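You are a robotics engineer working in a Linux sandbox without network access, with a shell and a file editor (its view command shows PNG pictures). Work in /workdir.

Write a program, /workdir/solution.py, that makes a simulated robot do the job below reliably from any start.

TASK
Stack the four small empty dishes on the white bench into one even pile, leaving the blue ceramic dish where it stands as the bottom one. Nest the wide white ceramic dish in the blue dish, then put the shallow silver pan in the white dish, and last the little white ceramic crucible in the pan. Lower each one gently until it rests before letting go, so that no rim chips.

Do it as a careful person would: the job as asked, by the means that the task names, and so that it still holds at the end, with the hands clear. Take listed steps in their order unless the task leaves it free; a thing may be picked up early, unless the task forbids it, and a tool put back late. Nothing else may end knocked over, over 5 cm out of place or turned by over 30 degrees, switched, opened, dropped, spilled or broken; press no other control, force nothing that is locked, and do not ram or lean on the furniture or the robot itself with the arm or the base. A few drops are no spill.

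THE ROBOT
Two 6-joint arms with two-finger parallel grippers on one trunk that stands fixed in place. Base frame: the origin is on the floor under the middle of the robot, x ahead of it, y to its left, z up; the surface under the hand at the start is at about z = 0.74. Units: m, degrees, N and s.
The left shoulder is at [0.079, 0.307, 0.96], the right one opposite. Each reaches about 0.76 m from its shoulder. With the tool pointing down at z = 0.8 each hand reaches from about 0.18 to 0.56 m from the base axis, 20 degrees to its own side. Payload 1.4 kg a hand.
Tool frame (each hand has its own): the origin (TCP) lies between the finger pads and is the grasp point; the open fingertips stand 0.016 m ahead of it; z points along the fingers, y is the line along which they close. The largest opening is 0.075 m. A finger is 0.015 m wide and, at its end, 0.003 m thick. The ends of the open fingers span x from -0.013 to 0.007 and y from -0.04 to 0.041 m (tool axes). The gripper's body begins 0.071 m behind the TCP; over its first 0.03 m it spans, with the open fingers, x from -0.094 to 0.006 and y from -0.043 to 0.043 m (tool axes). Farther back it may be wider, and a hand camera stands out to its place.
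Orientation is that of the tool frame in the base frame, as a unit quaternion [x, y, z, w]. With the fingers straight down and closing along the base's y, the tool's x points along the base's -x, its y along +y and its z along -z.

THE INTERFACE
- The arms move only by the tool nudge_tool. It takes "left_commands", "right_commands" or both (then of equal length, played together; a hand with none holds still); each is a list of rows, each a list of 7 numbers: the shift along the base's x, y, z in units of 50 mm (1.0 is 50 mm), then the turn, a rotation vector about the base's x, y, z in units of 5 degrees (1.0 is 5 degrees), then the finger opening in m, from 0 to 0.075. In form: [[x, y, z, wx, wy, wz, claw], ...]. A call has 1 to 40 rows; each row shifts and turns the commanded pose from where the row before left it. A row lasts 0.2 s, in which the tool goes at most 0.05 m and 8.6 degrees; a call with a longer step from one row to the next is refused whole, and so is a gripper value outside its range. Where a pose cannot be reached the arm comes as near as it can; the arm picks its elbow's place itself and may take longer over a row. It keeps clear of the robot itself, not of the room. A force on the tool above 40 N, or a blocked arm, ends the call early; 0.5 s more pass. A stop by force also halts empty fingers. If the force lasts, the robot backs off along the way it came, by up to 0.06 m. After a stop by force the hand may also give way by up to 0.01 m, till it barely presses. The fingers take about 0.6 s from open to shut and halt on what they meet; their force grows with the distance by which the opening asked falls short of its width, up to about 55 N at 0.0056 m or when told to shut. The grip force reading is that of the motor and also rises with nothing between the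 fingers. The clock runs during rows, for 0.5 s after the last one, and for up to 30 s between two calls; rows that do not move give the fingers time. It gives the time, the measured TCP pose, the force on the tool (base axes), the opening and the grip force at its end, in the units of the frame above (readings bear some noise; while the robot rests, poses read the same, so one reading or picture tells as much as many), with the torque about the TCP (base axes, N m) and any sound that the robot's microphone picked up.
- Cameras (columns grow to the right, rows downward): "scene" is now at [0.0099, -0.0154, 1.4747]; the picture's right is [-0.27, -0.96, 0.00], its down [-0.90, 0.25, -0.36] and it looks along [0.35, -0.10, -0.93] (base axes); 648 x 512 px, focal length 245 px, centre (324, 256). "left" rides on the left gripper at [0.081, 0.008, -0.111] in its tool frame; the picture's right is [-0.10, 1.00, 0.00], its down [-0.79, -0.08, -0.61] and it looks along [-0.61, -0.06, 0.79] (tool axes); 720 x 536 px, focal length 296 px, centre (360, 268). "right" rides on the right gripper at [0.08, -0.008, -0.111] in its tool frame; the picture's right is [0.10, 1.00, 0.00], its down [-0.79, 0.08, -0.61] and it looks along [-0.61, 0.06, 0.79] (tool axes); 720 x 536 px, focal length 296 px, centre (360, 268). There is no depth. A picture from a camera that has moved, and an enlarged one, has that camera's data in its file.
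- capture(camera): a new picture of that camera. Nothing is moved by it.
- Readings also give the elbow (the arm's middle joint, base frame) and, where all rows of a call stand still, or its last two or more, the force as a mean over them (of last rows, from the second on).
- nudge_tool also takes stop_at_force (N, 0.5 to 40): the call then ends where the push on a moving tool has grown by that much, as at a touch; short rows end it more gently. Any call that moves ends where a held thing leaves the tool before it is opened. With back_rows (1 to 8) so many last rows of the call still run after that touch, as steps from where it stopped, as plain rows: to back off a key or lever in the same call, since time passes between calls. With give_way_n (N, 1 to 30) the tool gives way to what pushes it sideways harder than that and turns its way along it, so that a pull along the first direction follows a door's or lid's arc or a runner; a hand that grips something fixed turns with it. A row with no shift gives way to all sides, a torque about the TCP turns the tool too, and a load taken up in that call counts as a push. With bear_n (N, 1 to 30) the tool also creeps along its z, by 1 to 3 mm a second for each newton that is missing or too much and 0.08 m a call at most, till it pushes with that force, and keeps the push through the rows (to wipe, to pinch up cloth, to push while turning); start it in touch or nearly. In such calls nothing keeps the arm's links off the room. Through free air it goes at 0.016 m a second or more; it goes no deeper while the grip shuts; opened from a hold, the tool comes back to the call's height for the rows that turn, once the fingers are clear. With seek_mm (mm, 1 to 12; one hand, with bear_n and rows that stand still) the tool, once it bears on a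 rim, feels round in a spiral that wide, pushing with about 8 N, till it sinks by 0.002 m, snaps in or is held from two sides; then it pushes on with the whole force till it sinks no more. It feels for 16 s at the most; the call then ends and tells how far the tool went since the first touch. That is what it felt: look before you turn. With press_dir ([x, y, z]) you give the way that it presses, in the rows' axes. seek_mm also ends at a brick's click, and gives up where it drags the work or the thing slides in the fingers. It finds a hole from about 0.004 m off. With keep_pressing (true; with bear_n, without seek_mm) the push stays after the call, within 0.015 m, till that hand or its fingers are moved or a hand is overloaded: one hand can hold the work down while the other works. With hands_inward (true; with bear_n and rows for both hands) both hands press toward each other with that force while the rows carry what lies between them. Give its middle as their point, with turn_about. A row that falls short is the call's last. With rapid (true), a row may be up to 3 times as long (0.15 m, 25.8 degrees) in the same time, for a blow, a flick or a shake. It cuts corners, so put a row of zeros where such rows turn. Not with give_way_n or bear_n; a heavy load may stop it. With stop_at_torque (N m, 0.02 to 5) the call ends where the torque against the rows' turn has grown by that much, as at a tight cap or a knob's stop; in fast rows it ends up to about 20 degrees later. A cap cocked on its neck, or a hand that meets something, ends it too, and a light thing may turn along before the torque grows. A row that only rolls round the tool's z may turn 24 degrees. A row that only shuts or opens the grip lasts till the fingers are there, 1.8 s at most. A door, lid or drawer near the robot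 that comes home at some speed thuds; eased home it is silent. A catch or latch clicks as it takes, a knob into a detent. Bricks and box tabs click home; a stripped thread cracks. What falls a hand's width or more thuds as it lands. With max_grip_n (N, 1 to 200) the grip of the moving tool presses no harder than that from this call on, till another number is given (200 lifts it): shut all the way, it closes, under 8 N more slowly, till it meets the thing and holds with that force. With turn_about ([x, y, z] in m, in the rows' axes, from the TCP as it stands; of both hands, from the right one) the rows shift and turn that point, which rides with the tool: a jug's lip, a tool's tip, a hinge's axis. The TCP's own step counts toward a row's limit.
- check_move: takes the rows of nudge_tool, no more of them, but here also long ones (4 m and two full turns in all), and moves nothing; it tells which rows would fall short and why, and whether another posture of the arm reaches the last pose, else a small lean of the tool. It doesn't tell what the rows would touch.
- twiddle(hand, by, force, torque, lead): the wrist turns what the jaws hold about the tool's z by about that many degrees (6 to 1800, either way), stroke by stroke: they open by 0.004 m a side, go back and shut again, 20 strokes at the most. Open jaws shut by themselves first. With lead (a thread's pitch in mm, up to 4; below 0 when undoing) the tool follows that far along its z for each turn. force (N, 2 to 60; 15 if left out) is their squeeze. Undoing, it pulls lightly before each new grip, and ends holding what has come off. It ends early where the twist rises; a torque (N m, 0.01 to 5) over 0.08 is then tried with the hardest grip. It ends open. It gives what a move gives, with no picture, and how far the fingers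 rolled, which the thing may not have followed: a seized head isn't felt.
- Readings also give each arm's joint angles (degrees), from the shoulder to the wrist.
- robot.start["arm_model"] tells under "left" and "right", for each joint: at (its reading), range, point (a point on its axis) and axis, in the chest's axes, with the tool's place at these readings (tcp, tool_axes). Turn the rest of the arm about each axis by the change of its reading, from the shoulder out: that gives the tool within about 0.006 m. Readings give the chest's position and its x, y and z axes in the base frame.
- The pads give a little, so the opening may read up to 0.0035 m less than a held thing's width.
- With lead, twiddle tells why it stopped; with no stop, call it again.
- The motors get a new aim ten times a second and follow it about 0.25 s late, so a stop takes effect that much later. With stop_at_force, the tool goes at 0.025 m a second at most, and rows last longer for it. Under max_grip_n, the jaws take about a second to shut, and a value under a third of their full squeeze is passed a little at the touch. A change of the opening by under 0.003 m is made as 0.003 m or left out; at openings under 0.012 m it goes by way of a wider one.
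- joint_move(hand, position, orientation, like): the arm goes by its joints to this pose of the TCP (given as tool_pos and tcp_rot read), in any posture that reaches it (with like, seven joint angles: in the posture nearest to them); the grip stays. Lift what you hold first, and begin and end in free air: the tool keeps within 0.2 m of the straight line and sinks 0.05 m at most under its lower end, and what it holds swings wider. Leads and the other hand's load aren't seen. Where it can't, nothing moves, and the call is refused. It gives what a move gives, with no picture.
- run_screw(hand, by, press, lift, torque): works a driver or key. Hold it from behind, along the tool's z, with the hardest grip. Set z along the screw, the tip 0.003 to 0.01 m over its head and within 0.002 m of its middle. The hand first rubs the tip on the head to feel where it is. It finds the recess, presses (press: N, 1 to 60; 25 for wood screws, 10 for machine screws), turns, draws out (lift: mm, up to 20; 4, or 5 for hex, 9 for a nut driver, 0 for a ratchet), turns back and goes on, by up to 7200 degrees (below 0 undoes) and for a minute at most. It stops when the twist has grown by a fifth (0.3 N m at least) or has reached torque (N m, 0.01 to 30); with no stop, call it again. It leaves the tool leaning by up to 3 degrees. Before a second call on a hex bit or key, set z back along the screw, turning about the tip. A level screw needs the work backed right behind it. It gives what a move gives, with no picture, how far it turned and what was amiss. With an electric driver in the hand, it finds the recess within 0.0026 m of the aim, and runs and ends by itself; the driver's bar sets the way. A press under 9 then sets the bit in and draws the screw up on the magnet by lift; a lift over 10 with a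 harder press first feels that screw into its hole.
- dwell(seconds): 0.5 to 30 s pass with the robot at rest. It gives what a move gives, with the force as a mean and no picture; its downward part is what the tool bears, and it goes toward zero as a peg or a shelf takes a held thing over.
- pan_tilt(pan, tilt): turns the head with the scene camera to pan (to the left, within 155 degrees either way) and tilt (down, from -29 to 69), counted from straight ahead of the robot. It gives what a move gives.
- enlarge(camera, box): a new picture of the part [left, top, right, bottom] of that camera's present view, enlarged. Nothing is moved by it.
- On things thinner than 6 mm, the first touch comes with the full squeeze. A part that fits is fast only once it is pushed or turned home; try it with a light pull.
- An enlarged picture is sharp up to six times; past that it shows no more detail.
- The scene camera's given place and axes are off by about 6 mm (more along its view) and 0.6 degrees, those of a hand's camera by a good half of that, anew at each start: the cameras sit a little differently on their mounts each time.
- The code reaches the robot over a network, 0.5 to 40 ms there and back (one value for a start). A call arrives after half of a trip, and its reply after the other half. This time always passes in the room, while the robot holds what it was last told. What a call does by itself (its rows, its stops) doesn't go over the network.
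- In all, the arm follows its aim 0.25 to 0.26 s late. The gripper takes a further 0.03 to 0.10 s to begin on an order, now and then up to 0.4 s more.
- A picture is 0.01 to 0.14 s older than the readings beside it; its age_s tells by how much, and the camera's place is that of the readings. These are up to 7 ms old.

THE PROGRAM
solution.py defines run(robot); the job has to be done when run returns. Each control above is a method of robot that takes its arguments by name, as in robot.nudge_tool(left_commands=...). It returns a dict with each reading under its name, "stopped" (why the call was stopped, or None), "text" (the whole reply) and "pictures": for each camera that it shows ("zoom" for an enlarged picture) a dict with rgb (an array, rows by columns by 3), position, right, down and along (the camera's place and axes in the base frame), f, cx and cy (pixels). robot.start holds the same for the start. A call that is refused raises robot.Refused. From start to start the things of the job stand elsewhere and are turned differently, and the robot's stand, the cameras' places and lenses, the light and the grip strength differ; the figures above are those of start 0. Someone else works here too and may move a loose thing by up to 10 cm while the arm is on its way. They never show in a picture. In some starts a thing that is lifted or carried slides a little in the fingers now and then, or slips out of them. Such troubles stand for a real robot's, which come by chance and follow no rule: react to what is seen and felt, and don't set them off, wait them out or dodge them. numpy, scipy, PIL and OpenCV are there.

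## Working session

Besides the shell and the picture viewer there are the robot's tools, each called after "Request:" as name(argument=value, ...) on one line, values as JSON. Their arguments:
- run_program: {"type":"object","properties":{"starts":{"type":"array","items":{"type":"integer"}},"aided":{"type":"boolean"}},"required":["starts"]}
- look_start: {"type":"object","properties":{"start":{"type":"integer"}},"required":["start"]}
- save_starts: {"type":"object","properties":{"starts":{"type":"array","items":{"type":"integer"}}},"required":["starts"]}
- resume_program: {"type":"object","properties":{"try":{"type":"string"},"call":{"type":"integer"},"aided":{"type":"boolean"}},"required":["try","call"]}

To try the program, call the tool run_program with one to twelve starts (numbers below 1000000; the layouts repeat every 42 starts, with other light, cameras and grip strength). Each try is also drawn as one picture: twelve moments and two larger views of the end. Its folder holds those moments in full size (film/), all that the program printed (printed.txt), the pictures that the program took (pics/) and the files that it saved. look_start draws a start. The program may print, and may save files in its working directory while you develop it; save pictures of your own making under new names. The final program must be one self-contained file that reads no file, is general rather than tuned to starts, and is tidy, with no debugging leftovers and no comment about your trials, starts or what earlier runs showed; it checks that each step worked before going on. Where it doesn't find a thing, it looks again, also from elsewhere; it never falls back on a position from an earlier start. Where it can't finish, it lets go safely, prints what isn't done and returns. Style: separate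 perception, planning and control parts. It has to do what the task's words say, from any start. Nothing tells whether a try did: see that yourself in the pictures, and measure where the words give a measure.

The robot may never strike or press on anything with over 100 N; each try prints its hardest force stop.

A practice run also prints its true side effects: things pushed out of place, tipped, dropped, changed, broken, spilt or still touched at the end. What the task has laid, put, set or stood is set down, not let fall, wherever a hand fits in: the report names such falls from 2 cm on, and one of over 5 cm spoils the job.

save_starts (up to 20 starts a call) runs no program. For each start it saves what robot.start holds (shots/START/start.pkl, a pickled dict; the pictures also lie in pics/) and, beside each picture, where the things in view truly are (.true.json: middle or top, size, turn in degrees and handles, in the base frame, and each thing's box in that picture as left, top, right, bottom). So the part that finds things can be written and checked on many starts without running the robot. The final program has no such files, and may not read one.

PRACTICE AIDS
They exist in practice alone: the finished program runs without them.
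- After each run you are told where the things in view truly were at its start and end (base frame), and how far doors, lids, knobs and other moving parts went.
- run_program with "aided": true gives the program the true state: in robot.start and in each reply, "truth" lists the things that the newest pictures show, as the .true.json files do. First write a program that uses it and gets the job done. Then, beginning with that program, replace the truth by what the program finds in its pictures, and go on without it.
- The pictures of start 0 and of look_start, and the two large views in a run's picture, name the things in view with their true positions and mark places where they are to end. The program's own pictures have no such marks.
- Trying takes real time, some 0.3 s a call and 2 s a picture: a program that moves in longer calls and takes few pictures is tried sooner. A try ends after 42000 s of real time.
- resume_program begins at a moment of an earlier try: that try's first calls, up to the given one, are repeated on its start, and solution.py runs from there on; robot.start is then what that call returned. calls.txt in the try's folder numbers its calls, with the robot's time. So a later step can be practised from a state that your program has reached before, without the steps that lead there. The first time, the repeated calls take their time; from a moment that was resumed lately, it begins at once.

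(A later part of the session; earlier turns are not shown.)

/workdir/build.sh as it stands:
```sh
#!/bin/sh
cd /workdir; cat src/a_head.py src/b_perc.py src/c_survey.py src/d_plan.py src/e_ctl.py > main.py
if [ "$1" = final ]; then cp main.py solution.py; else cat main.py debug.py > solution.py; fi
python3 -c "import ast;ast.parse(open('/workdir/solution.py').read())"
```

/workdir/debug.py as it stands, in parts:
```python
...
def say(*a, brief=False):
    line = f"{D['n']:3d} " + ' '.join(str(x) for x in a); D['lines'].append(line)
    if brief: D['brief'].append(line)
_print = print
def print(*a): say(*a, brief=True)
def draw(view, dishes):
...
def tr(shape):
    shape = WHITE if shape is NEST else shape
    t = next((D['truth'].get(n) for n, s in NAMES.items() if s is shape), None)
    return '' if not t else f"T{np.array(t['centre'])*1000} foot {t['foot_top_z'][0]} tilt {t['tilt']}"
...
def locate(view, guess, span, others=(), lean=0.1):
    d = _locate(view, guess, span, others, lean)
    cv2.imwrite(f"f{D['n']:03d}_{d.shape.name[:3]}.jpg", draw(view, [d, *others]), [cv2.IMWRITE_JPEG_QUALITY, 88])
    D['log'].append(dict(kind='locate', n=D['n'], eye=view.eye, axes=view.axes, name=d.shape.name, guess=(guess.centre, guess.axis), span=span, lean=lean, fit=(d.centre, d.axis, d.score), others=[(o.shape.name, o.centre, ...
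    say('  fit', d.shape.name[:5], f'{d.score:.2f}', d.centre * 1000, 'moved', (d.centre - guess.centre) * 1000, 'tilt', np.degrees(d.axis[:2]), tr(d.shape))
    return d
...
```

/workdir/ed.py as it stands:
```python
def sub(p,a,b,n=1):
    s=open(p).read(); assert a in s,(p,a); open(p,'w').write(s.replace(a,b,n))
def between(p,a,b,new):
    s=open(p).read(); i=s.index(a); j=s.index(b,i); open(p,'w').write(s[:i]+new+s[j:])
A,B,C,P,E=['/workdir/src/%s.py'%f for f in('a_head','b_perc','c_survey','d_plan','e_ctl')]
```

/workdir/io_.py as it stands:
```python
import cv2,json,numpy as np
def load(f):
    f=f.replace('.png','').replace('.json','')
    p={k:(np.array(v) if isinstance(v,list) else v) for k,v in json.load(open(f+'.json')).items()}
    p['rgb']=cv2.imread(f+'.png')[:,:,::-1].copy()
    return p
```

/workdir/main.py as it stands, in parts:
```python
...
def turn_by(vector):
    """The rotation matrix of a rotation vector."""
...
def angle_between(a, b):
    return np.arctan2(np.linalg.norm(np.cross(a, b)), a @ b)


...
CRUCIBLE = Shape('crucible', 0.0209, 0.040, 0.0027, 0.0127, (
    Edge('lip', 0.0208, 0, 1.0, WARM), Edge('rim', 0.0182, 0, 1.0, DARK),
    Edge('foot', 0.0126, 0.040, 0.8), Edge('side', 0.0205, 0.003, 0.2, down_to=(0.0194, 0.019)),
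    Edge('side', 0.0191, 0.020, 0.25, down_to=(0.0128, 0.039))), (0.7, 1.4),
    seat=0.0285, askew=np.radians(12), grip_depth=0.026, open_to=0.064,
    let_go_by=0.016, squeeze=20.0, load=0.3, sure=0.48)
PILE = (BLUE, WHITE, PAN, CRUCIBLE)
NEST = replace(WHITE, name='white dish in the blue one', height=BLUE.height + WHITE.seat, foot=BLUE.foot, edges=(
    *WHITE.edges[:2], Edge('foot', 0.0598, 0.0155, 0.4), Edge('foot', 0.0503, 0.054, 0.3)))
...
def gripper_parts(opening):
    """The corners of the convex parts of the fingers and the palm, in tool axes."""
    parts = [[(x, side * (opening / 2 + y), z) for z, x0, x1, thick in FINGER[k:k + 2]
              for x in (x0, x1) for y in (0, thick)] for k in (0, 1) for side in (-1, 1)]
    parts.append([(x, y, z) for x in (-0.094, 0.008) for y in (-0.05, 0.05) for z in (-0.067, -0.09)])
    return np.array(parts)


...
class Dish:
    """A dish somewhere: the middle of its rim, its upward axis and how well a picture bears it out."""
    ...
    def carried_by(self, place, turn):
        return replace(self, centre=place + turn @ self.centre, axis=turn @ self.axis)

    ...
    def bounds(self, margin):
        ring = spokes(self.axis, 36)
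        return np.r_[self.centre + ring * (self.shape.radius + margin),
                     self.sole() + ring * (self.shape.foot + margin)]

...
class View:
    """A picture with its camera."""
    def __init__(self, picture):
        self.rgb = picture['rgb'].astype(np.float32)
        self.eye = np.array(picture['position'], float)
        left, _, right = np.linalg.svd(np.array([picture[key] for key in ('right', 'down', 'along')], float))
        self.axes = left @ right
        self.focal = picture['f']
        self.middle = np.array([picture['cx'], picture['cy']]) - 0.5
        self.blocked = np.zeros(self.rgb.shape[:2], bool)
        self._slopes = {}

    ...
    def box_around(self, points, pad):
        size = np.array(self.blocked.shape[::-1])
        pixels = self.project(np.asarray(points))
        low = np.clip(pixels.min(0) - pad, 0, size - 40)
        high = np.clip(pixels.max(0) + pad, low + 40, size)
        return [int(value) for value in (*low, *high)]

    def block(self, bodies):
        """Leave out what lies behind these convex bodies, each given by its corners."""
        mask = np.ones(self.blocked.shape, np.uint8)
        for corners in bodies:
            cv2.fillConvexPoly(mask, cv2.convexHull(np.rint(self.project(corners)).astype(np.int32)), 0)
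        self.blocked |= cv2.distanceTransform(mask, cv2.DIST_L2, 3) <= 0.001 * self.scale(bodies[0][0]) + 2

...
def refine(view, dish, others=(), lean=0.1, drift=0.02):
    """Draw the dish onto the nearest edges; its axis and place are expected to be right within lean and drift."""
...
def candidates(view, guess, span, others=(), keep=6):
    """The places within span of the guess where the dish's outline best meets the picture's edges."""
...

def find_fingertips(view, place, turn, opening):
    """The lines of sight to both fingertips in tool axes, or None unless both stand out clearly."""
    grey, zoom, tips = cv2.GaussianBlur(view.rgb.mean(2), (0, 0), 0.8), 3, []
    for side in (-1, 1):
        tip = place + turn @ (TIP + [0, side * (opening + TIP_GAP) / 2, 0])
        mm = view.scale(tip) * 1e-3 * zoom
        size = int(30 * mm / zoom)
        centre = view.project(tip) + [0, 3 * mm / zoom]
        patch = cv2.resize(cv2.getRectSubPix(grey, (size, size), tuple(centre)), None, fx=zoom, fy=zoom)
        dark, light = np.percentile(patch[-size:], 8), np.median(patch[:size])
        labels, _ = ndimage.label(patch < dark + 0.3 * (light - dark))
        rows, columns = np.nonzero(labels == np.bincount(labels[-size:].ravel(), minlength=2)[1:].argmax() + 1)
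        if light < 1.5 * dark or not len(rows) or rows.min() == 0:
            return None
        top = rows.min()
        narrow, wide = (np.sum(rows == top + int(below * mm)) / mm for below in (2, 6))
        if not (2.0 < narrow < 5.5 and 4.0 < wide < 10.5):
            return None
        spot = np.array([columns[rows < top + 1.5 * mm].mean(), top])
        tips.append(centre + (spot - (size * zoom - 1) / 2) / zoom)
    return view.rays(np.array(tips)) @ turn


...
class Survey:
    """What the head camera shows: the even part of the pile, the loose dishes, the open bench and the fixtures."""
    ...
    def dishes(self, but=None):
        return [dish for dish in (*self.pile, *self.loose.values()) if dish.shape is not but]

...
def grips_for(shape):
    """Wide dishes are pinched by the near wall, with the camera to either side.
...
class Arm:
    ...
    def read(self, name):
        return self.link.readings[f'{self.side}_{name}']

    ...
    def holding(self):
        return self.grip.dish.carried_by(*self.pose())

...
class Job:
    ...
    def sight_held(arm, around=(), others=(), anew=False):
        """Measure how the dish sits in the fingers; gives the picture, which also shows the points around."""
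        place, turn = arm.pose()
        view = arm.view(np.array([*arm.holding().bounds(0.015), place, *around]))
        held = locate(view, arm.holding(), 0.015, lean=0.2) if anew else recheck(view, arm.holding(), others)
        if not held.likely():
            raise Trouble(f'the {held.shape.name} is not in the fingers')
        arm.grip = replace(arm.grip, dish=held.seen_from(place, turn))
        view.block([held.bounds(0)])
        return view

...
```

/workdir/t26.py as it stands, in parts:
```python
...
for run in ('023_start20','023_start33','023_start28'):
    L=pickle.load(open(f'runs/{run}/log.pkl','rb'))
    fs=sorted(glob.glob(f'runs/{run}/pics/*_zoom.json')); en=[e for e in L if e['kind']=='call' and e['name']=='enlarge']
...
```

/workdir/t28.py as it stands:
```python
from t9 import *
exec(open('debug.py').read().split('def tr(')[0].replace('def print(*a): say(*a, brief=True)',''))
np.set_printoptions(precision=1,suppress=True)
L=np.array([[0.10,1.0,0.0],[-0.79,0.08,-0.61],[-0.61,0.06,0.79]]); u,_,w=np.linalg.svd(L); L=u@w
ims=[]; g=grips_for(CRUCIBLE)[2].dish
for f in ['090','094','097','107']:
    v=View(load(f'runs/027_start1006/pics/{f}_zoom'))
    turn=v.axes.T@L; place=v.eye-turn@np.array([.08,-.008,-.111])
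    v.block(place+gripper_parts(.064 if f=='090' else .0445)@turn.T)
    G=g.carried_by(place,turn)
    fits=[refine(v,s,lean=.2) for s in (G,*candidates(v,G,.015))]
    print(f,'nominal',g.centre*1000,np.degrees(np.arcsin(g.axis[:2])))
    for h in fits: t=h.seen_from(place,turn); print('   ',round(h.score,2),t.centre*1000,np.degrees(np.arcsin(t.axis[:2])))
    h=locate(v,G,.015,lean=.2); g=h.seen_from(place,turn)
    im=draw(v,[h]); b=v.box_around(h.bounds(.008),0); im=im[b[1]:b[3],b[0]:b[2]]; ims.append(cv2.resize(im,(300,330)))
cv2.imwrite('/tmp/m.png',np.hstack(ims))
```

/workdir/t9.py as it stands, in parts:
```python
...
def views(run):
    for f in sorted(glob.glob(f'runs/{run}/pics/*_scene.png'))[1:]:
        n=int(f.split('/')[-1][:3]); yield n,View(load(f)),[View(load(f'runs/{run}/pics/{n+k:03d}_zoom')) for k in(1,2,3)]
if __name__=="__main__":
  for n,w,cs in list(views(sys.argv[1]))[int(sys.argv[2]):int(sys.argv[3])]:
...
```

```bash
cd /workdir; cat > t30.py <<'EOF'
from t9 import *
import pickle,time
exec(open('debug.py').read().split('def tr(')[0].replace('def print(*a): say(*a, brief=True)',''))
np.set_printoptions(precision=1,suppress=True)
SH={s.name:s for s in (*PILE,NEST)}
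def view_of(run,e):
    f=glob.glob(f'{run}/pics/{e["n"]:03d}_zoom.png')
    if not f: return None
    v=View(load(f[0])); v.eye,v.axes=e['eye'],e['axes']; v.blocked=np.unpackbits(e['blocked'])[:v.blocked.size].reshape(v.blocked.shape).astype(bool); return v
L=np.array([[0.0,1.0,0.0],[-0.79,0.0,-0.61],[-0.61,0.0,0.79]])
ims=[]
if __name__=='__main__':
  for run in sorted(sum((glob.glob(f'runs/{r}_start*') for r in sys.argv[1].split(',')),[])):
    try: log=pickle.load(open(run+'/log.pkl','rb'))
    except Exception: continue
    last=None
    for e in log:
        if e['kind']=='locate' and e['lean']==.2 and not e['others']:
            v=view_of(run,e)
            if v is None: continue
            g=Dish(SH[e['name']],*e['guess']); y=v.axes[0]
            fits=[locate(v,replace(g,axis=turn_by(a*y)@g.axis),.015,lean=.2) for a in np.radians([0,-15,15])]
            b=max(fits,key=lambda d:d.score)
            flag=b.score>fits[0].score+.015
            if flag or angle_between(fits[0].axis,g.axis)>.12 or b.score<.45:
                print(run[5:],e['n'],e['name'][:5],[(round(d.score,2),round(np.degrees(np.cross(g.axis,d.axis)@y)),round(np.linalg.norm(d.centre-g.centre)*1000)) for d in fits],'*' if flag else '',flush=True)
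            if flag:
                for d in (fits[0],b):
                    im=draw(v,[d]); bx=v.box_around(b.bounds(.008),0); ims.append(cv2.resize(im[bx[1]:bx[3],bx[0]:bx[2]],(250,250)))
  if ims:
    ims+= [ims[0]*0]*(-len(ims)%6); cv2.imwrite('/tmp/m.png',np.vstack([np.hstack(ims[k:k+6]) for k in range(0,len(ims),6)]))
EOF
(OMP_NUM_THREADS=1 python3 t30.py 024,022 > /tmp/a.txt; cp /tmp/m.png /tmp/m1.png) & (sleep 1; OMP_NUM_THREADS=1 python3 t30.py 025,020 > /tmp/b.txt; cp /tmp/m.png /tmp/m2.png); wait; cat /tmp/a.txt /tmp/b.txt | sed 's/np.float64//g; s/np.float32//g'
```

```text
022_start1 67 pan [((0.08), 2, 1), ((0.12), -11, 7), ((0.08), 14, 1)] *
022_start1 69 pan [((0.12), 4, 5), ((0.14), -14, 5), ((0.12), 14, 6)] *
022_start1 123 cruci [((0.4), 3, 19), ((0.38), -7, 16), ((0.31), 24, 9)] 
022_start17 71 pan [((0.16), 1, 17), ((0.15), -12, 11), ((0.15), 12, 11)] 
022_start17 126 cruci [((0.35), -7, 21), ((0.37), -18, 24), ((0.28), 16, 6)] *
022_start18 76 pan [((0.3), -3, 19), ((0.24), -16, 3), ((0.24), 11, 14)] 
022_start2 43 white [((0.44), 1, 24), ((0.33), -13, 3), ((0.24), 11, 10)] 
022_start29 66 pan [((0.21), -5, 18), ((0.29), -10, 27), ((0.2), 14, 11)] *
022_start33 80 pan [((0.13), 0, 1), ((0.12), -13, 3), ((0.13), 12, 1)] 
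022_start34 64 pan [((0.22), -2, 20), ((0.23), -16, 20), ((0.19), 13, 12)] *
022_start35 140 cruci [((0.47), 7, 21), ((0.32), -10, 19), ((0.5), 11, 28)] *
022_start36 123 cruci [((0.36), -3, 10), ((0.31), -13, 5), ((0.33), 15, 3)] 
024_start22 61 pan [((0.2), 1, 8), ((0.23), -17, 17), ((0.29), 16, 7)] *
024_start23 67 pan [((0.24), -2, 12), ((0.24), -11, 4), ((0.28), 12, 12)] *
024_start24 65 pan [((0.3), -2, 22), ((0.3), -7, 18), ((0.24), 7, 22)] 
024_start24 167 cruci [((0.4), 6, 24), ((0.29), -16, 17), ((0.54), 24, 21)] *
024_start30 73 pan [((0.0), 0, 0), ((0.0), -13, 0), ((0.0), 13, 0)] 
024_start30 75 pan [((0.31), 3, 11), ((0.25), -18, 5), ((0.31), 12, 10)] 
024_start30 120 cruci [((0.38), 2, 15), ((0.31), -7, 14), ((0.33), 18, 11)] 
024_start30 122 cruci [((0.42), 5, 13), ((0.44), -15, 9), ((0.36), 19, 8)] *
024_start32 57 pan [((0.22), -1, 11), ((0.22), -15, 11), ((0.21), 13, 3)] 
024_start37 64 pan [((0.26), -1, 22), ((0.27), -15, 21), ((0.16), 10, 5)] 
024_start38 63 pan [((0.0), 0, 0), ((0.0), -13, 0), ((0.0), 13, 0)] 
024_start39 62 pan [((0.26), -2, 16), ((0.27), -5, 19), ((0.19), 15, 2)] 
024_start41 61 pan [((0.19), -1, 15), ((0.27), -24, 22), ((0.15), 15, 19)] *
020_start10 59 pan [((0.23), 1, 16), ((0.22), -12, 15), ((0.22), 12, 17)] 
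020_start10 117 cruci [((0.38), 0, 19), ((0.37), -16, 8), ((0.27), 16, 9)] 
020_start12 59 pan [((0.13), 1, 16), ((0.23), -6, 26), ((0.08), 16, 3)] *
020_start13 59 pan [((0.25), 1, 17), ((0.15), -13, 1), ((0.28), 16, 10)] *
020_start13 125 cruci [((0.27), 7, 27), ((0.22), -14, 28), ((0.4), 14, 27)] *
020_start15 68 pan [((0.23), 2, 17), ((0.15), -12, 3), ((0.22), 11, 17)] 
020_start16 58 pan [((0.27), 2, 5), ((0.27), -13, 17), ((0.3), 15, 8)] *
020_start16 110 cruci [((0.33), -2, 18), ((0.3), -11, 13), ((0.24), 9, 2)] 
020_start17 85 pan [((0.35), 1, 24), ((0.31), -13, 17), ((0.26), 10, 16)] 
020_start25 111 pan [((0.24), -2, 12), ((0.26), -11, 11), ((0.25), 12, 15)] 
020_start25 163 cruci [((0.31), 0, 9), ((0.39), -17, 16), ((0.33), 14, 7)] *
020_start40 64 pan [((0.19), 0, 16), ((0.27), -9, 23), ((0.19), 11, 21)] *
025_start0 78 pan [((0.25), 5, 14), ((0.23), -10, 14), ((0.25), 10, 14)] 
025_start3 70 pan [((0.24), -1, 13), ((0.18), -12, 1), ((0.26), 12, 1)] *
025_start45 23 white [((0.44), 0, 5), ((0.32), -4, 6), ((0.24), 6, 11)] 
025_start45 100 pan [((0.24), 0, 7), ((0.22), -14, 1), ((0.22), 19, 15)] 
025_start46 72 pan [((0.29), -2, 18), ((0.31), -15, 17), ((0.3), 14, 17)] *
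025_start46 137 cruci [((0.12), 4, 4), ((0.1), -12, 5), ((0.12), 16, 4)] 
025_start47 70 pan [((0.06), -1, 4), ((0.07), -10, 10), ((0.05), 14, 2)] *
025_start47 72 pan [((0.15), 0, 14), ((0.16), -11, 13), ((0.14), 10, 14)] 
025_start47 117 cruci [((0.29), -3, 13), ((0.26), -17, 1), ((0.23), 14, 2)] 
025_start47 119 cruci [((0.38), -5, 6), ((0.39), -8, 7), ((0.37), 17, 6)] 
025_start48 71 pan [((0.23), 2, 26), ((0.24), -10, 25), ((0.21), 13, 26)] 
025_start48 73 pan [((0.25), -1, 7), ((0.22), -13, 2), ((0.23), 14, 8)] 
025_start49 66 pan [((0.27), 2, 25), ((0.24), -17, 15), ((0.14), 15, 2)] 
025_start49 68 pan [((0.0), 0, 0), ((0.0), -13, 0), ((0.0), 13, 0)] 
025_start50 61 pan [((0.3), -6, 25), ((0.3), -20, 20), ((0.17), 8, 20)] 
025_start51 68 pan [((0.14), 0, 6), ((0.13), -11, 3), ((0.2), 18, 19)] *
025_start51 70 pan [((0.2), 0, 15), ((0.2), -10, 12), ((0.18), 12, 15)] 
025_start51 119 cruci [((0.31), 4, 7), ((0.33), -14, 13), ((0.33), 12, 11)] *
025_start52 80 pan [((0.0), 0, 0), ((0.0), -13, 0), ((0.0), 13, 0)] 
025_start53 63 pan [((0.22), 1, 14), ((0.15), -10, 2), ((0.2), 10, 12)] 
025_start53 83 pan [((0.0), 0, 0), ((0.0), -13, 0), ((0.0), 13, 0)] 
025_start53 134 cruci [((0.32), -1, 16), ((0.42), -15, 27), ((0.3), 16, 14)] *
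025_start53 136 cruci [((0.4), 2, 15), ((0.42), -12, 13), ((0.38), 18, 11)] *
```

```bash
cd /workdir; ls runs/025_start49/pics | grep png | tr '\n' ' '; grep -n -E "fit|follow" runs/025_start49/log.txt | cut -c1-70 | head -50; head -80 runs/025_start49/calls.txt | cut -c1-60 | tail -40
```

```text
000_left.png 000_right.png 000_scene.png 006_scene.png 007_zoom.png 008_zoom.png 009_zoom.png 013_zoom.png 015_zoom.png 018_zoom.png 020_zoom.png 024_zoom.png 029_zoom.png 031_zoom.png 034_zoom.png 038_zoom.png 042_zoom.png 045_zoom.png 049_zoom.png 057_zoom.png 065_scene.png 066_zoom.png 067_zoom.png 068_zoom.png 071_zoom.png 073_zoom.png 075_zoom.png 080_zoom.png 083_zoom.png 085_zoom.png 088_zoom.png 091_zoom.png 098_zoom.png 102_zoom.png 105_zoom.png 107_zoom.png 109_zoom.png 111_zoom.png 114_zoom.png 116_zoom.png 121_scene.png 122_zoom.png 123_zoom.png 124_zoom.png 128_zoom.png 130_zoom.png 132_zoom.png 135_zoom.png 138_zoom.png 141_zoom.png 160_scene.png 161_zoom.png 162_zoom.png 163_zoom.png 167_zoom.png 171_zoom.png 174_zoom.png 178_zoom.png 180_zoom.png 182_zoom.png 186_zoom.png 190_zoom.png 196_zoom.png 203_scene.png 204_zoom.png 205_zoom.png 206_zoom.png 3:  7   fit white 0.66 [ 558.3 -144.2  775.4] moved [  3.1  -0.8 -20.1
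15: 14   fit white 0.59 [544.4  29.8 772.5] moved [-1.8 -0.3  2.5] til
17: 16   fit white 0.51 [543.7  30.6 772.4] moved [-0.9  1.4 -0.1] til
20: 19   fit white 0.50 [543.8  30.7 772.3] moved [ 0.1  0.1 -0.1] til
24: 23   fit white 0.51 [544.1  31.1 797.9] moved [-1.6  0.5  1. ] til
26: 25   fit white 0.58 [ 553.6 -116.   839.5] moved [ 0.  -0.1  0.2] 
27: 25   fit blue  0.70 [ 554.9 -147.4  781.1] moved [-0.3 -4.   1.1] 
30: 27   fit white 0.59 [ 554.4 -147.5  831.9] moved [-0.3 -0.   0.3] 
31: 27   fit blue  0.66 [ 554.7 -146.9  781.3] moved [0.1 0.2 0.7] til
32: 27   follow blue  0.66 moved [0.2 0.2 0.2]
37: 31   fit white 0.59 [ 553.2 -147.7  817.5] moved [ 0.   0.1 -0.1] 
38: 31   fit blue  0.62 [ 554.2 -146.6  780.9] moved [-0.5  0.3  0.1] 
39: 31   follow blue  0.62 moved [-0.5  0.3 -0.1]
43: 34   fit white 0.59 [ 552.  -148.3  809. ] moved [-0.4 -0.1  0.5] 
44: 34   fit blue  0.58 [ 554.  -146.6  781.9] moved [-0.3  0.1  1.2] 
45: 34   follow blue  0.59 moved [0.  0.3 0.1]
49: 37   fit white 0.56 [ 552.6 -149.2  808.1] moved [-0.2 -0.1  0.4] 
50: 37   fit blue  0.54 [ 554.  -146.9  781.2] moved [-0.3 -0.6  0.3] 
51: 37   follow blue  0.54 moved [-0.2 -0.5 -0.1]
55: 40   fit white 0.56 [ 552.3 -147.   809.5] moved [-0.2 -0.1  0.3] 
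56: 40   fit blue  0.55 [ 553.6 -144.7  781.4] moved [-0.5  2.1  0.6] 
57: 40   follow blue  0.55 moved [-0.3  2.   0.5]
65: 47   fit white 0.58 [ 551.5 -145.7  796.4] moved [-0.1 -0.1  0.3] 
66: 47   fit blue  0.51 [ 551.2 -145.8  780.9] moved [-2.6 -1.1 -0.4] 
67: 47   follow blue  0.51 moved [-2.6 -1.1 -0.4]
73: 56   fit white 0.60 [ 555.3 -145.4  791.4] moved [ 3.1 -0.9 -4.1] 
74: 56   fit pan 0.26 [ 540.8 -154.2  778.8] moved [-11.4  -9.7  -5.2]
82: 58   fit pan 0.64 [ 420.2 -301.9  754.3] moved [-1.6 -7.4  0.8] ti
84: 60   fit pan 0.62 [ 420.  -301.4  754.5] moved [-1.  -0.2 -0. ] ti
86: 62   fit pan 0.59 [ 420.1 -301.5  753.9] moved [ 0.2 -0.1 -0.3] ti
90: 66   fit pan 0.56 [ 420.5 -294.3  783.6] moved [-1.2  6.1  3.6] ti
92: 68   fit pan 0.63 [ 557.  -120.   836.3] moved [ 1.6  1.3 -2.4] ti
93: 68   fit white 0.63 [ 551.6 -145.4  796.9] moved [-0.6 -0.9  1.4] 
96: 70   fit pan 0.64 [ 553.4 -145.7  828.2] moved [-0.  -0.1  0.1] ti
97: 70   fit white 0.68 [ 552.2 -148.6  797.3] moved [ 1.1 -3.3  0.9] 
98: 70   follow white 0.68 moved [ 1.1 -3.3  0.6]
102: 73   fit pan 0.65 [ 555.4 -148.9  818.8] moved [-0.  -0.   0.1] t
103: 73   fit white 0.68 [ 551.9 -147.5  797.6] moved [-0.1  1.1  0.7]
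104: 73   follow white 0.68 moved [-0.1  1.1  0.6]
107: 75   fit pan 0.58 [ 555.2 -146.6  798.1] moved [ 0.1  0.  -0.1] t
108: 75   fit white 0.67 [ 550.8 -145.9  796. ] moved [-1.   1.6 -1.4]
109: 75   follow white 0.67 moved [-1.2  1.6 -1.2]
116: 81   fit pan 0.67 [ 554.3 -145.5  785.3] moved [ 0.   0.1 -0.2] t
117: 81   fit white 0.64 [ 550.8 -146.   796.4] moved [ 0.  -0.   0.2]
118: 81   follow white 0.64 moved [ 0.  -0.   0.2]
123: 85   fit white 0.65 [ 550.5 -145.9  796.6] moved [-0.3  0.1  0.2]
124: 85   follow white 0.65 moved [-0.3  0.1  0.3]
125: 85   fit pan 0.69 [ 557.  -145.9  784.9] moved [ 6.5  0.  -0.3] t
128: 87   fit white 0.66 [ 551.5 -148.3  796.4] moved [ 1.1 -2.3 -0.3]
129: 87   follow white 0.66 moved [ 1.  -2.3 -0.3]
41 62.9 s nudge_tool
42 64.2 s nudge_tool
43 65.4 s nudge_tool
44 66.7 s nudge_tool
45 67.8 s nudge_tool
46 69.0 s nudge_tool
47 69.0 s enlarge
48 70.5 s nudge_tool
49 72.2 s nudge_tool
50 74.8 s nudge_tool
51 82.9 s nudge_tool
52 84.0 s pan_tilt
53 84.0 s capture
54 84.1 s enlarge
55 84.1 s enlarge
56 84.1 s enlarge
57 94.1 s nudge_tool
58 94.1 s enlarge
59 96.5 s nudge_tool
60 96.5 s enlarge
61 98.5 s nudge_tool
62 98.5 s enlarge
63 100.2 s nudge_tool
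64 102.3 s nudge_tool
65 104.3 s nudge_tool
66 104.3 s enlarge
67 109.1 s nudge_tool
68 109.1 s enlarge
69 111.6 s nudge_tool
70 111.7 s enlarge
71 113.5 s nudge_tool
72 114.4 s nudge_tool
73 114.4 s enlarge
74 116.4 s nudge_tool
75 116.5 s enlarge
76 118.5 s nudge_tool
77 119.8 s nudge_tool
78 120.9 s nudge_tool
79 122.0 s nudge_tool
80 123.2 s nudge_tool
```

```bash
cd /workdir; python3 - <<'EOF'
s=open('t30.py').read()
s=s.replace('''    f=glob.glob(f'{run}/pics/{e["n"]:03d}_zoom.png')
    if not f: return None
    v=View(load(f[0]))''','''    ns=[c['n'] for c in log if c['kind']=='call' and c['name']=='enlarge']; fs=sorted(glob.glob(f'{run}/pics/*_zoom.png'))
    if len(ns)!=len(fs) or e['n'] not in ns: return None
    v=View(load(fs[ns.index(e['n'])]))''').replace("def view_of(run,e)","def view_of(run,log,e)").replace("view_of(run,e)","view_of(run,log,e)")
s=s.replace("'/tmp/m.png'","f'/tmp/m{sys.argv[2]}.png'").replace("    last=None\n","    print(run[5:],sum(view_of(run,log,e) is not None for e in log if e['kind']=='locate' and e['lean']==.2 and not e['others']),end='; ')\n")
open('t30.py','w').write(s)
EOF
(OMP_NUM_THREADS=1 python3 t30.py 024,022 1 > /tmp/a.txt) & (OMP_NUM_THREADS=1 python3 t30.py 025,020,019 2 > /tmp/b.txt); wait; cat /tmp/a.txt /tmp/b.txt | sed 's/np.float64//g; s/np.float32//g; s/; /\n/g' | grep '\['
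```

```text
022_start17 126 cruci [((0.5), 1, 4), ((0.49), 1, 5), ((0.52), 19, 9)] *
022_start18 22 white [((0.42), 0, 0), ((0.3), -6, 16), ((0.42), 0, 1)] 
022_start18 126 cruci [((0.54), 0, 2), ((0.54), 0, 2), ((0.56), 22, 9)] *
022_start19 123 cruci [((0.72), -7, 3), ((0.72), -7, 3), ((0.59), 14, 15)] 
022_start2 211 cruci [((0.56), 0, 4), ((0.56), 0, 4), ((0.59), 23, 12)] *
022_start20 121 cruci [((0.54), 2, 2), ((0.59), 0, 1), ((0.54), 2, 2)] *
022_start26 129 cruci [((0.52), -2, 3), ((0.56), -1, 1), ((0.51), 0, 2)] *
022_start29 22 white [((0.45), 0, 3), ((0.45), 0, 2), ((0.45), 0, 3)] 
022_start33 139 cruci [((0.5), -2, 1), ((0.5), -3, 1), ((0.52), 22, 6)] *
022_start34 117 cruci [((0.52), 0, 2), ((0.6), -1, 2), ((0.52), 1, 2)] *
022_start35 140 cruci [((0.53), 0, 1), ((0.52), 0, 1), ((0.55), 21, 10)] *
022_start36 123 cruci [((0.57), 0, 0), ((0.57), 0, 0), ((0.63), 13, 20)] *
022_start36 125 cruci [((0.59), 0, 0), ((0.59), 0, 0), ((0.6), 1, 1)] *
024_start24 117 cruci [((0.61), -2, 9), ((0.63), -4, 7), ((0.38), 20, 2)] *
024_start24 165 cruci [((0.54), -9, 3), ((0.63), -11, 4), ((0.44), 12, 4)] *
024_start37 159 cruci [((0.53), 2, 5), ((0.6), 0, 4), ((0.53), 2, 5)] *
019_start27 127 cruci [((0.53), 2, 1), ((0.62), 0, 2), ((0.53), 2, 2)] *
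020_start11 125 cruci [((0.55), -1, 1), ((0.56), -2, 1), ((0.6), 21, 10)] *
020_start14 135 cruci [((0.51), 1, 2), ((0.55), -1, 3), ((0.59), 15, 11)] *
020_start15 128 cruci [((0.57), 0, 3), ((0.57), 0, 3), ((0.59), 20, 10)] *
025_start3 131 cruci [((0.54), 2, 1), ((0.61), 0, 1), ((0.54), 2, 1)] *
025_start44 122 cruci [((0.61), 0, 4), ((0.61), 0, 4), ((0.63), 19, 11)] *
025_start45 51 white [((0.45), 10, 4), ((0.2), -17, 3), ((0.46), 11, 4)] 
025_start47 117 cruci [((0.52), 0, 2), ((0.53), 0, 2), ((0.58), 20, 9)] *
025_start49 151 cruci [((0.54), 2, 1), ((0.6), 0, 0), ((0.53), 2, 1)] *
025_start51 119 cruci [((0.48), 1, 2), ((0.49), 0, 1), ((0.54), 23, 3)] *
025_start52 133 cruci [((0.57), 2, 1), ((0.62), 1, 1), ((0.57), 3, 1)] *
025_start53 134 cruci [((0.54), 0, 2), ((0.54), 0, 2), ((0.58), 18, 8)] *
```

View /tmp/m1.png

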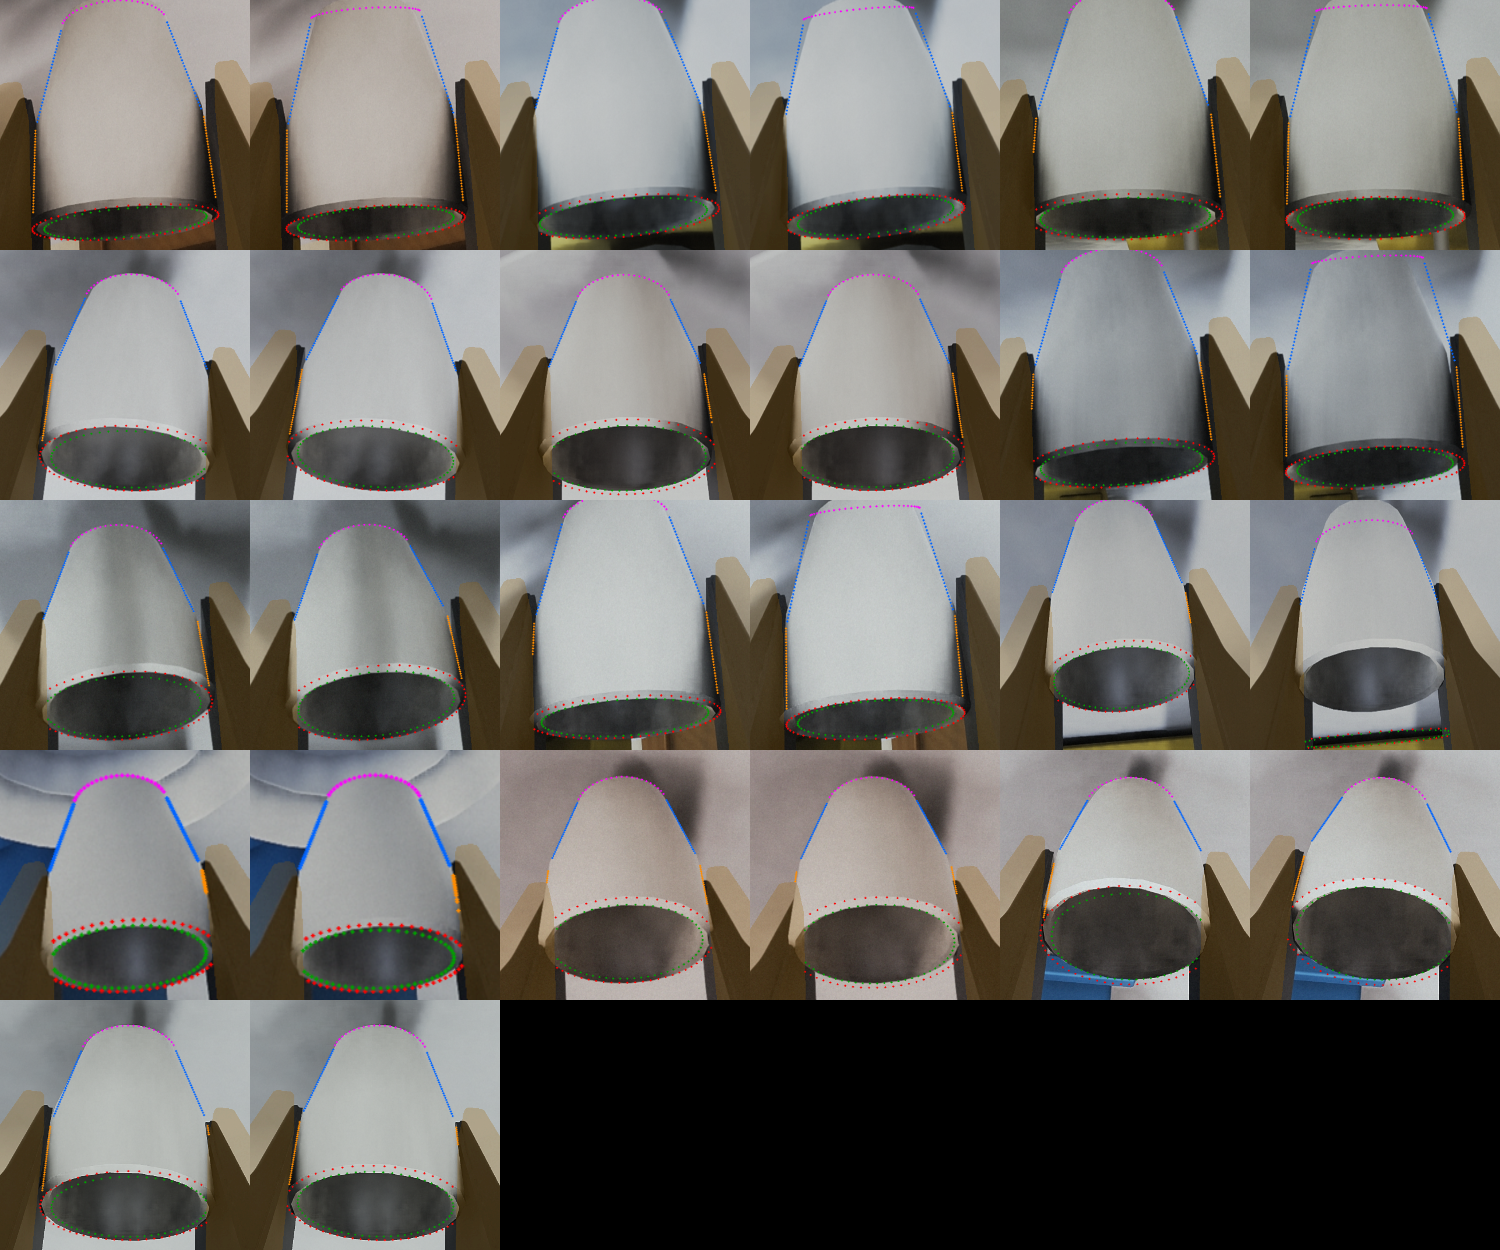

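```bash
cd /workdir; cat runs/027_start1001/printed.txt | head -20; cat runs/027_start1001/calls.txt | wc -l; for s in 8 10 16 19 31 32; do echo "== $s"; grep -E "DROP|Looking|Not done|four dishes|END" runs/026_start$s/log.txt | cut -c1-220 | head -14; done
```

```text
Looking again: the crucible is not where it was.
Looking again: the pile is not where it was.
The four dishes are in one even pile.
193
== 8
 26 DROP white dish 11 17 T[ 555. -188.  781.] foot 0.723 tilt 33 blue [ 586. -269.  780.]
 27 Looking again: the right arm stopped: the held thing left.
 33 Looking again: the white dish does not show anywhere.
 44 Looking again: the white dish does not show anywhere.
 55 Looking again: the white dish does not show anywhere.
 66 Looking again: the white dish does not show anywhere.
 77 Looking again: the white dish does not show anywhere.
 88 Looking again: the white dish does not show anywhere.
 99 Looking again: the white dish does not show anywhere.
110 Looking again: the white dish does not show anywhere.
121 Looking again: the white dish does not show anywhere.
132 Not done, not in the pile: white dish, pan, crucible.
132 END off [-31  81  16] [ -97 -247  -25] [-142  386    0]
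== 10
 26 DROP white dish 17 18 T[ 523. -217.  796.] foot 0.781 tilt 0 blue [ 521. -249.  780.]
 27 Looking again: the right arm stopped: the held thing left.
 33 Looking again: the blue dish is not in sight.
 44 Looking again: the blue dish is not in sight.
 55 Looking again: the blue dish is not in sight.
 81 DROP pan 12 13 T[ 545. -339.  767.] foot 0.734 tilt 32 blue [ 521. -249.  780.]
 82 Looking again: the right arm stopped: the held thing left.
 88 Looking again: the pan does not show anywhere.
 99 Looking again: the pan does not show anywhere.
110 Looking again: the pan does not show anywhere.
121 Looking again: the pan does not show anywhere.
132 Looking again: the pan does not show anywhere.
143 Not done, not in the pile: pan, crucible.
143 END off [ 2 32 31] [ 24 -90  -6] [-56 351   0]
== 16
 26 DROP white dish 7 15 T[ 415. -164.  755.] foot 0.74 tilt 0 blue [ 505. -267.  780.]
 27 Looking again: the right arm stopped: the held thing left.
 88 DROP pan 4 15 T[ 456. -453.  748.] foot 0.74 tilt 0 blue [ 505. -266.  780.]
 89 Looking again: the right arm stopped: the held thing left.
156 Looking again: the crucible is not where it was.
178 DROP crucible 28 33 T[ 458. -208.  762.] foot 0.737 tilt 11 blue [ 505. -267.  780.]
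179 Looking again: the right arm stopped: the held thing left.
185 Looking again: no hand can take the crucible to the pile.
190 Looking again: no hand can take the crucible to the pile.
195 Looking again: no hand can take the crucible to the pile.
200 Looking again: no hand can take the crucible to the pile.
205 Not done, not in the pile: crucible.
205 END off [ 0  0 15] [2 0 3] [-47  59   2]
== 19
 26 DROP white dish 8 10 T[531.  46. 787.] foot 0.743 tilt 30 blue [529.  39. 780.]
 27 Looking again: the left arm stopped: the held thing left.
 34 Looking again: the blue dish is not in sight.
 45 Looking again: the blue dish is not in sight.
 56 Looking again: the blue dish is not in sight.
 67 Looking again: the blue dish is not in sight.
 78 Looking again: the blue dish is not in sight.
 89 Looking again: the blue dish is not in sight.
100 Looking again: the blue dish is not in sight.
111 Looking again: the blue dish is not in sight.
122 Looking again: the blue dish is not in sight.
133 Looking again: the blue dish is not in sight.
133 Not done, not in the pile: white dish, pan, crucible.
133 END off [ 2  7 22] [  91 -274  -25] [  4 271   0]
== 31
 27 DROP white dish 18 26 T[ 543. -187.  755.] foot 0.74 tilt 0 blue [ 535. -329.  780.]
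 28 Looking again: the right arm stopped: the held thing left.
 99 DROP pan 14 18 T[ 551. -432.  748.] foot 0.74 tilt 0 blue [ 535. -329.  780.]
100 Looking again: the right arm stopped: the held thing left.
166 DROP crucible 15 32 T[ 500. -137.  757.] foot 0.725 tilt 75 blue [ 535. -328.  780.]
167 Looking again: the right arm stopped: the held thing left.
173 Looking again: the crucible does not show anywhere.
184 Looking again: the crucible does not show anywhere.
195 Looking again: the crucible does not show anywhere.
206 Looking again: the crucible does not show anywhere.
217 Looking again: the crucible does not show anywhere.
228 Not done, not in the pile: crucible.
228 END off [ 0  0 15] [1 1 3] [-35 191  -3]
== 32
 26 DROP white dish 4 14 T[507. -92. 755.] foot 0.74 tilt 0 blue [ 549. -225.  780.]
 27 Looking again: the right arm stopped: the held thing left.
 44 Looking again: the right arm stopped: stopped in row 7 (right hand): the held thing left the tool; the commanded pose is now the measured one.
 65 Looking again: the right arm stopped: stopped in row 5 (right hand): the held thing left the tool; the commanded pose is now the measured one.
 81 Looking again: the right arm stopped: stopped in row 7 (right hand): the held thing left the tool; the commanded pose is now the measured one.
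127 Looking again: the pan is not where it was.
147 DROP pan 2 8 T[ 531. -349.  748.] foot 0.74 tilt 0 blue [ 549. -225.  780.]
148 Looking again: the right arm stopped: the held thing left.
230 DROP crucible 15 24 T[ 550. -146.  761.] foot 0.739 tilt 2 blue [ 548. -226.  780.]
231 Looking again: the right arm stopped: the held thing left.
237 Looking again: no hand can take the crucible to the pile.
242 Not done, not in the pile: crucible.
242 END off [ 0  0 15] [1 1 3] [ 2 80  1]
```

```bash
cd /workdir; cat > /tmp/e.py <<'EOF'
from ed import *
sub(B,'''def find_fingertips(''','''def refind(view, dish, closing):
    """A dish that has been lifted or carried; one that is held whole may have swung into line with the fingers."""
    swings = [turn_by(angle * closing) for angle in np.radians([0] if dish.shape.flare else [0, -15])]
    fits = [locate(view, replace(dish, axis=swing @ dish.axis), 0.015, lean=0.2) for swing in swings]
    return max(fits, key=lambda fit: fit.score)


def find_fingertips(''')
sub(E,"held = locate(view, arm.holding(), 0.015, lean=0.2) if anew","held = refind(view, arm.holding(), turn[:, 1]) if anew")
EOF
PYTHONPATH=/workdir python3 /tmp/e.py; ./build.sh; sed -i 's/h=locate(v,G,.015,lean=.2); g=h.seen_from(place,turn)/h=refind(v,G,turn[:,1]); g=h.seen_from(place,turn); print("  =>",h.score,g.centre*1000,np.degrees(np.arcsin(g.axis[:2])))/' t28.py; python3 t28.py | grep -E "nominal|=>"
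```

```text
090 nominal [-9.2  0.  -5.5] [-38.   0.]
  => 0.6150209525806939 [-10.1   1.4  -4.9] [-38.2   0.4]
094 nominal [-10.1   1.4  -4.9] [-38.2   0.4]
  => 0.5186631496179939 [-7.2  0.4 -4.3] [-22.4   1.4]
097 nominal [-7.2  0.4 -4.3] [-22.4   1.4]
  => 0.6488040403537859 [-9.2  0.1 -2.9] [-25.5   0.3]
107 nominal [-9.2  0.1 -2.9] [-25.5   0.3]
  => 0.7030473268433077 [-9.2 -0.1 -3. ] [-26.1   0. ]
```

```bash
cd /workdir; tail -75 runs/027_start1001/calls.txt | awk '{printf "%s:%s ", $1, substr($4,1,3)}'; echo; ls runs/027_start1001/pics | grep png | tail -45 | tr '\n' ' '; cat mont.py
```

```text
119:cap 120:enl 121:enl 122:enl 123:nud 124:enl 125:nud 126:nud 127:enl 128:nud 129:enl 130:nud 131:nud 132:enl 133:nud 134:enl 135:nud 136:nud 137:nud 138:nud 139:nud 140:nud 141:nud 142:nud 143:nud 144:nud 145:nud 146:nud 147:nud 148:nud 149:nud 150:nud 151:nud 152:nud 153:pan 154:cap 155:enl 156:enl 157:enl 158:nud 159:enl 160:nud 161:nud 162:enl 163:nud 164:enl 165:nud 166:nud 167:enl 168:nud 169:enl 170:nud 171:enl 172:nud 173:nud 174:enl 175:nud 176:nud 177:enl 178:nud 179:nud 180:nud 181:nud 182:nud 183:enl 184:nud 185:nud 186:nud 187:nud 188:nud 189:pan 190:cap 191:enl 192:enl 193:enl 
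080_zoom.png 083_zoom.png 085_zoom.png 087_zoom.png 094_zoom.png 099_zoom.png 106_zoom.png 110_zoom.png 113_zoom.png 116_zoom.png 118_zoom.png 120_zoom.png 123_zoom.png 125_zoom.png 131_scene.png 132_zoom.png 133_zoom.png 134_zoom.png 137_zoom.png 140_scene.png 141_zoom.png 142_zoom.png 143_zoom.png 146_zoom.png 149_zoom.png 151_zoom.png 155_zoom.png 157_zoom.png 180_scene.png 181_zoom.png 182_zoom.png 183_zoom.png 185_zoom.png 189_zoom.png 191_zoom.png 194_zoom.png 197_zoom.png 199_zoom.png 202_zoom.png 205_zoom.png 211_zoom.png 219_scene.png 220_zoom.png 221_zoom.png 222_zoom.png import sys,cv2,numpy as np
def mont(files,cols,out,scale=1.0):
    ims=[cv2.imread(f) if isinstance(f,str) else f for f in files]
    h=max(i.shape[0] for i in ims); w=max(i.shape[1] for i in ims)
    rows=(len(ims)+cols-1)//cols
    M=np.zeros((rows*h,cols*w,3),np.uint8)
    for k,i in enumerate(ims):
        M[k//cols*h:k//cols*h+i.shape[0],k%cols*w:k%cols*w+i.shape[1]]=i
    if scale!=1: M=cv2.resize(M,None,fx=scale,fy=scale,interpolation=cv2.INTER_AREA if scale<1 else cv2.INTER_CUBIC)
    cv2.imwrite(out,M)
if __name__=='__main__':
    mont(sys.argv[4:],int(sys.argv[2]),sys.argv[1],float(sys.argv[3]))
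```

```bash
cd /workdir; p=runs/027_start1001/pics; python3 mont.py /tmp/m.png 3 0.6 $p/140_scene.png $p/155_zoom.png $p/157_zoom.png $p/180_scene.png $p/194_zoom.png $p/197_zoom.png; for f in 157 197; do python3 -c "
import json;d=json.load(open('$p/${f}_zoom.json'));print({k:d[k] for k in d if k in('position','f','cx','cy','along')})"; done
```

```text
{'position': [0.3703, -0.0371, 0.8789], 'along': [0.9763, -0.0965, -0.1939], 'f': 312.0, 'cx': 367.4, 'cy': 282.9}
{'position': [0.3862, 0.0092, 0.9073], 'along': [0.8154, -0.4464, -0.3686], 'f': 448.9, 'cx': 375.2, 'cy': 407.1}
```

View /tmp/m.png

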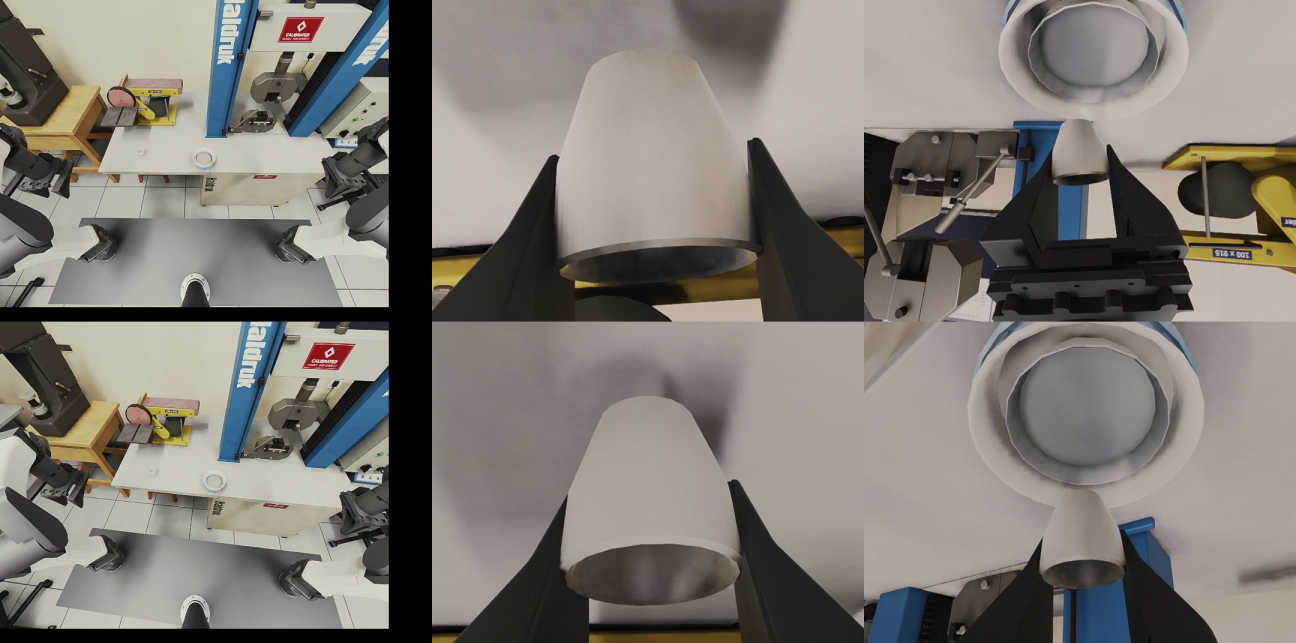

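```bash
cd /workdir; cat > t31.py <<'EOF'
from t9 import *
exec(open('debug.py').read().split('def tr(')[0].replace('def print(*a): say(*a, brief=True)',''))
np.set_printoptions(precision=1,suppress=True)
L=np.array([[-0.10,1.0,0.0],[-0.79,-0.08,-0.61],[-0.61,-0.06,0.79]]); u,_,w=np.linalg.svd(L); L=u@w
S=[Survey(w,cs) for n,w,cs in views('027_start1001') if n==140][0]
print([(d.shape.name,d.centre*1000) for d in S.dishes()])
g=replace(S.pile[1],shape=NEST)
v=View(load('runs/027_start1001/pics/157_zoom')); turn=v.axes.T@L; place=v.eye-turn@np.array([.081,.008,-.111])
v.block(place+gripper_parts(.0445)@turn.T)
h=refind(v,grips_for(CRUCIBLE)[2].dish.carried_by(place,turn),turn[:,1]); v.block([h.bounds(0)]); print('held',h.score,h.centre*1000,np.degrees(h.axis[:2]))
fits=[refine(v,s) for s in (g,*candidates(v,g,.035))]
for f in fits: print(round(f.score,2),(f.centre-g.centre)*1000,np.degrees(f.axis[:2]))
b=max(fits,key=lambda d:d.score)
cv2.imwrite('/tmp/m.png',np.hstack([draw(v,[g]),draw(v,[b,h])]))
EOF
python3 t31.py
```

```text
[('blue dish', array([495.1, -51.6, 780. ])), ('white dish', array([495.1, -51.6, 795.5])), ('pan', array([495.9, -51.5, 784. ])), ('crucible', array([547.7, 300.4, 780. ]))]
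held 0.7760800748055616 [497.5 -51.6 861.4] [-2.2  7.9]
0.32 [ 1.6 -2.2 -5.8] [ 1.2 -2.2]
0.5 [-8.1  3.8 -2.6] [-0.2  1.3]
0.38 [-11.5   6.2  -1.2] [0.2 2.8]
0.38 [  4.1  -5.3 -12.2] [-3.5 -0.3]
0.38 [  9.3  12.3 -21.6] [-1.5 -2.2]
0.26 [ 0.5 11.7 37.2] [ 0.3 -1. ]
0.25 [-0.6  6.  41.2] [2.  0.5]
```

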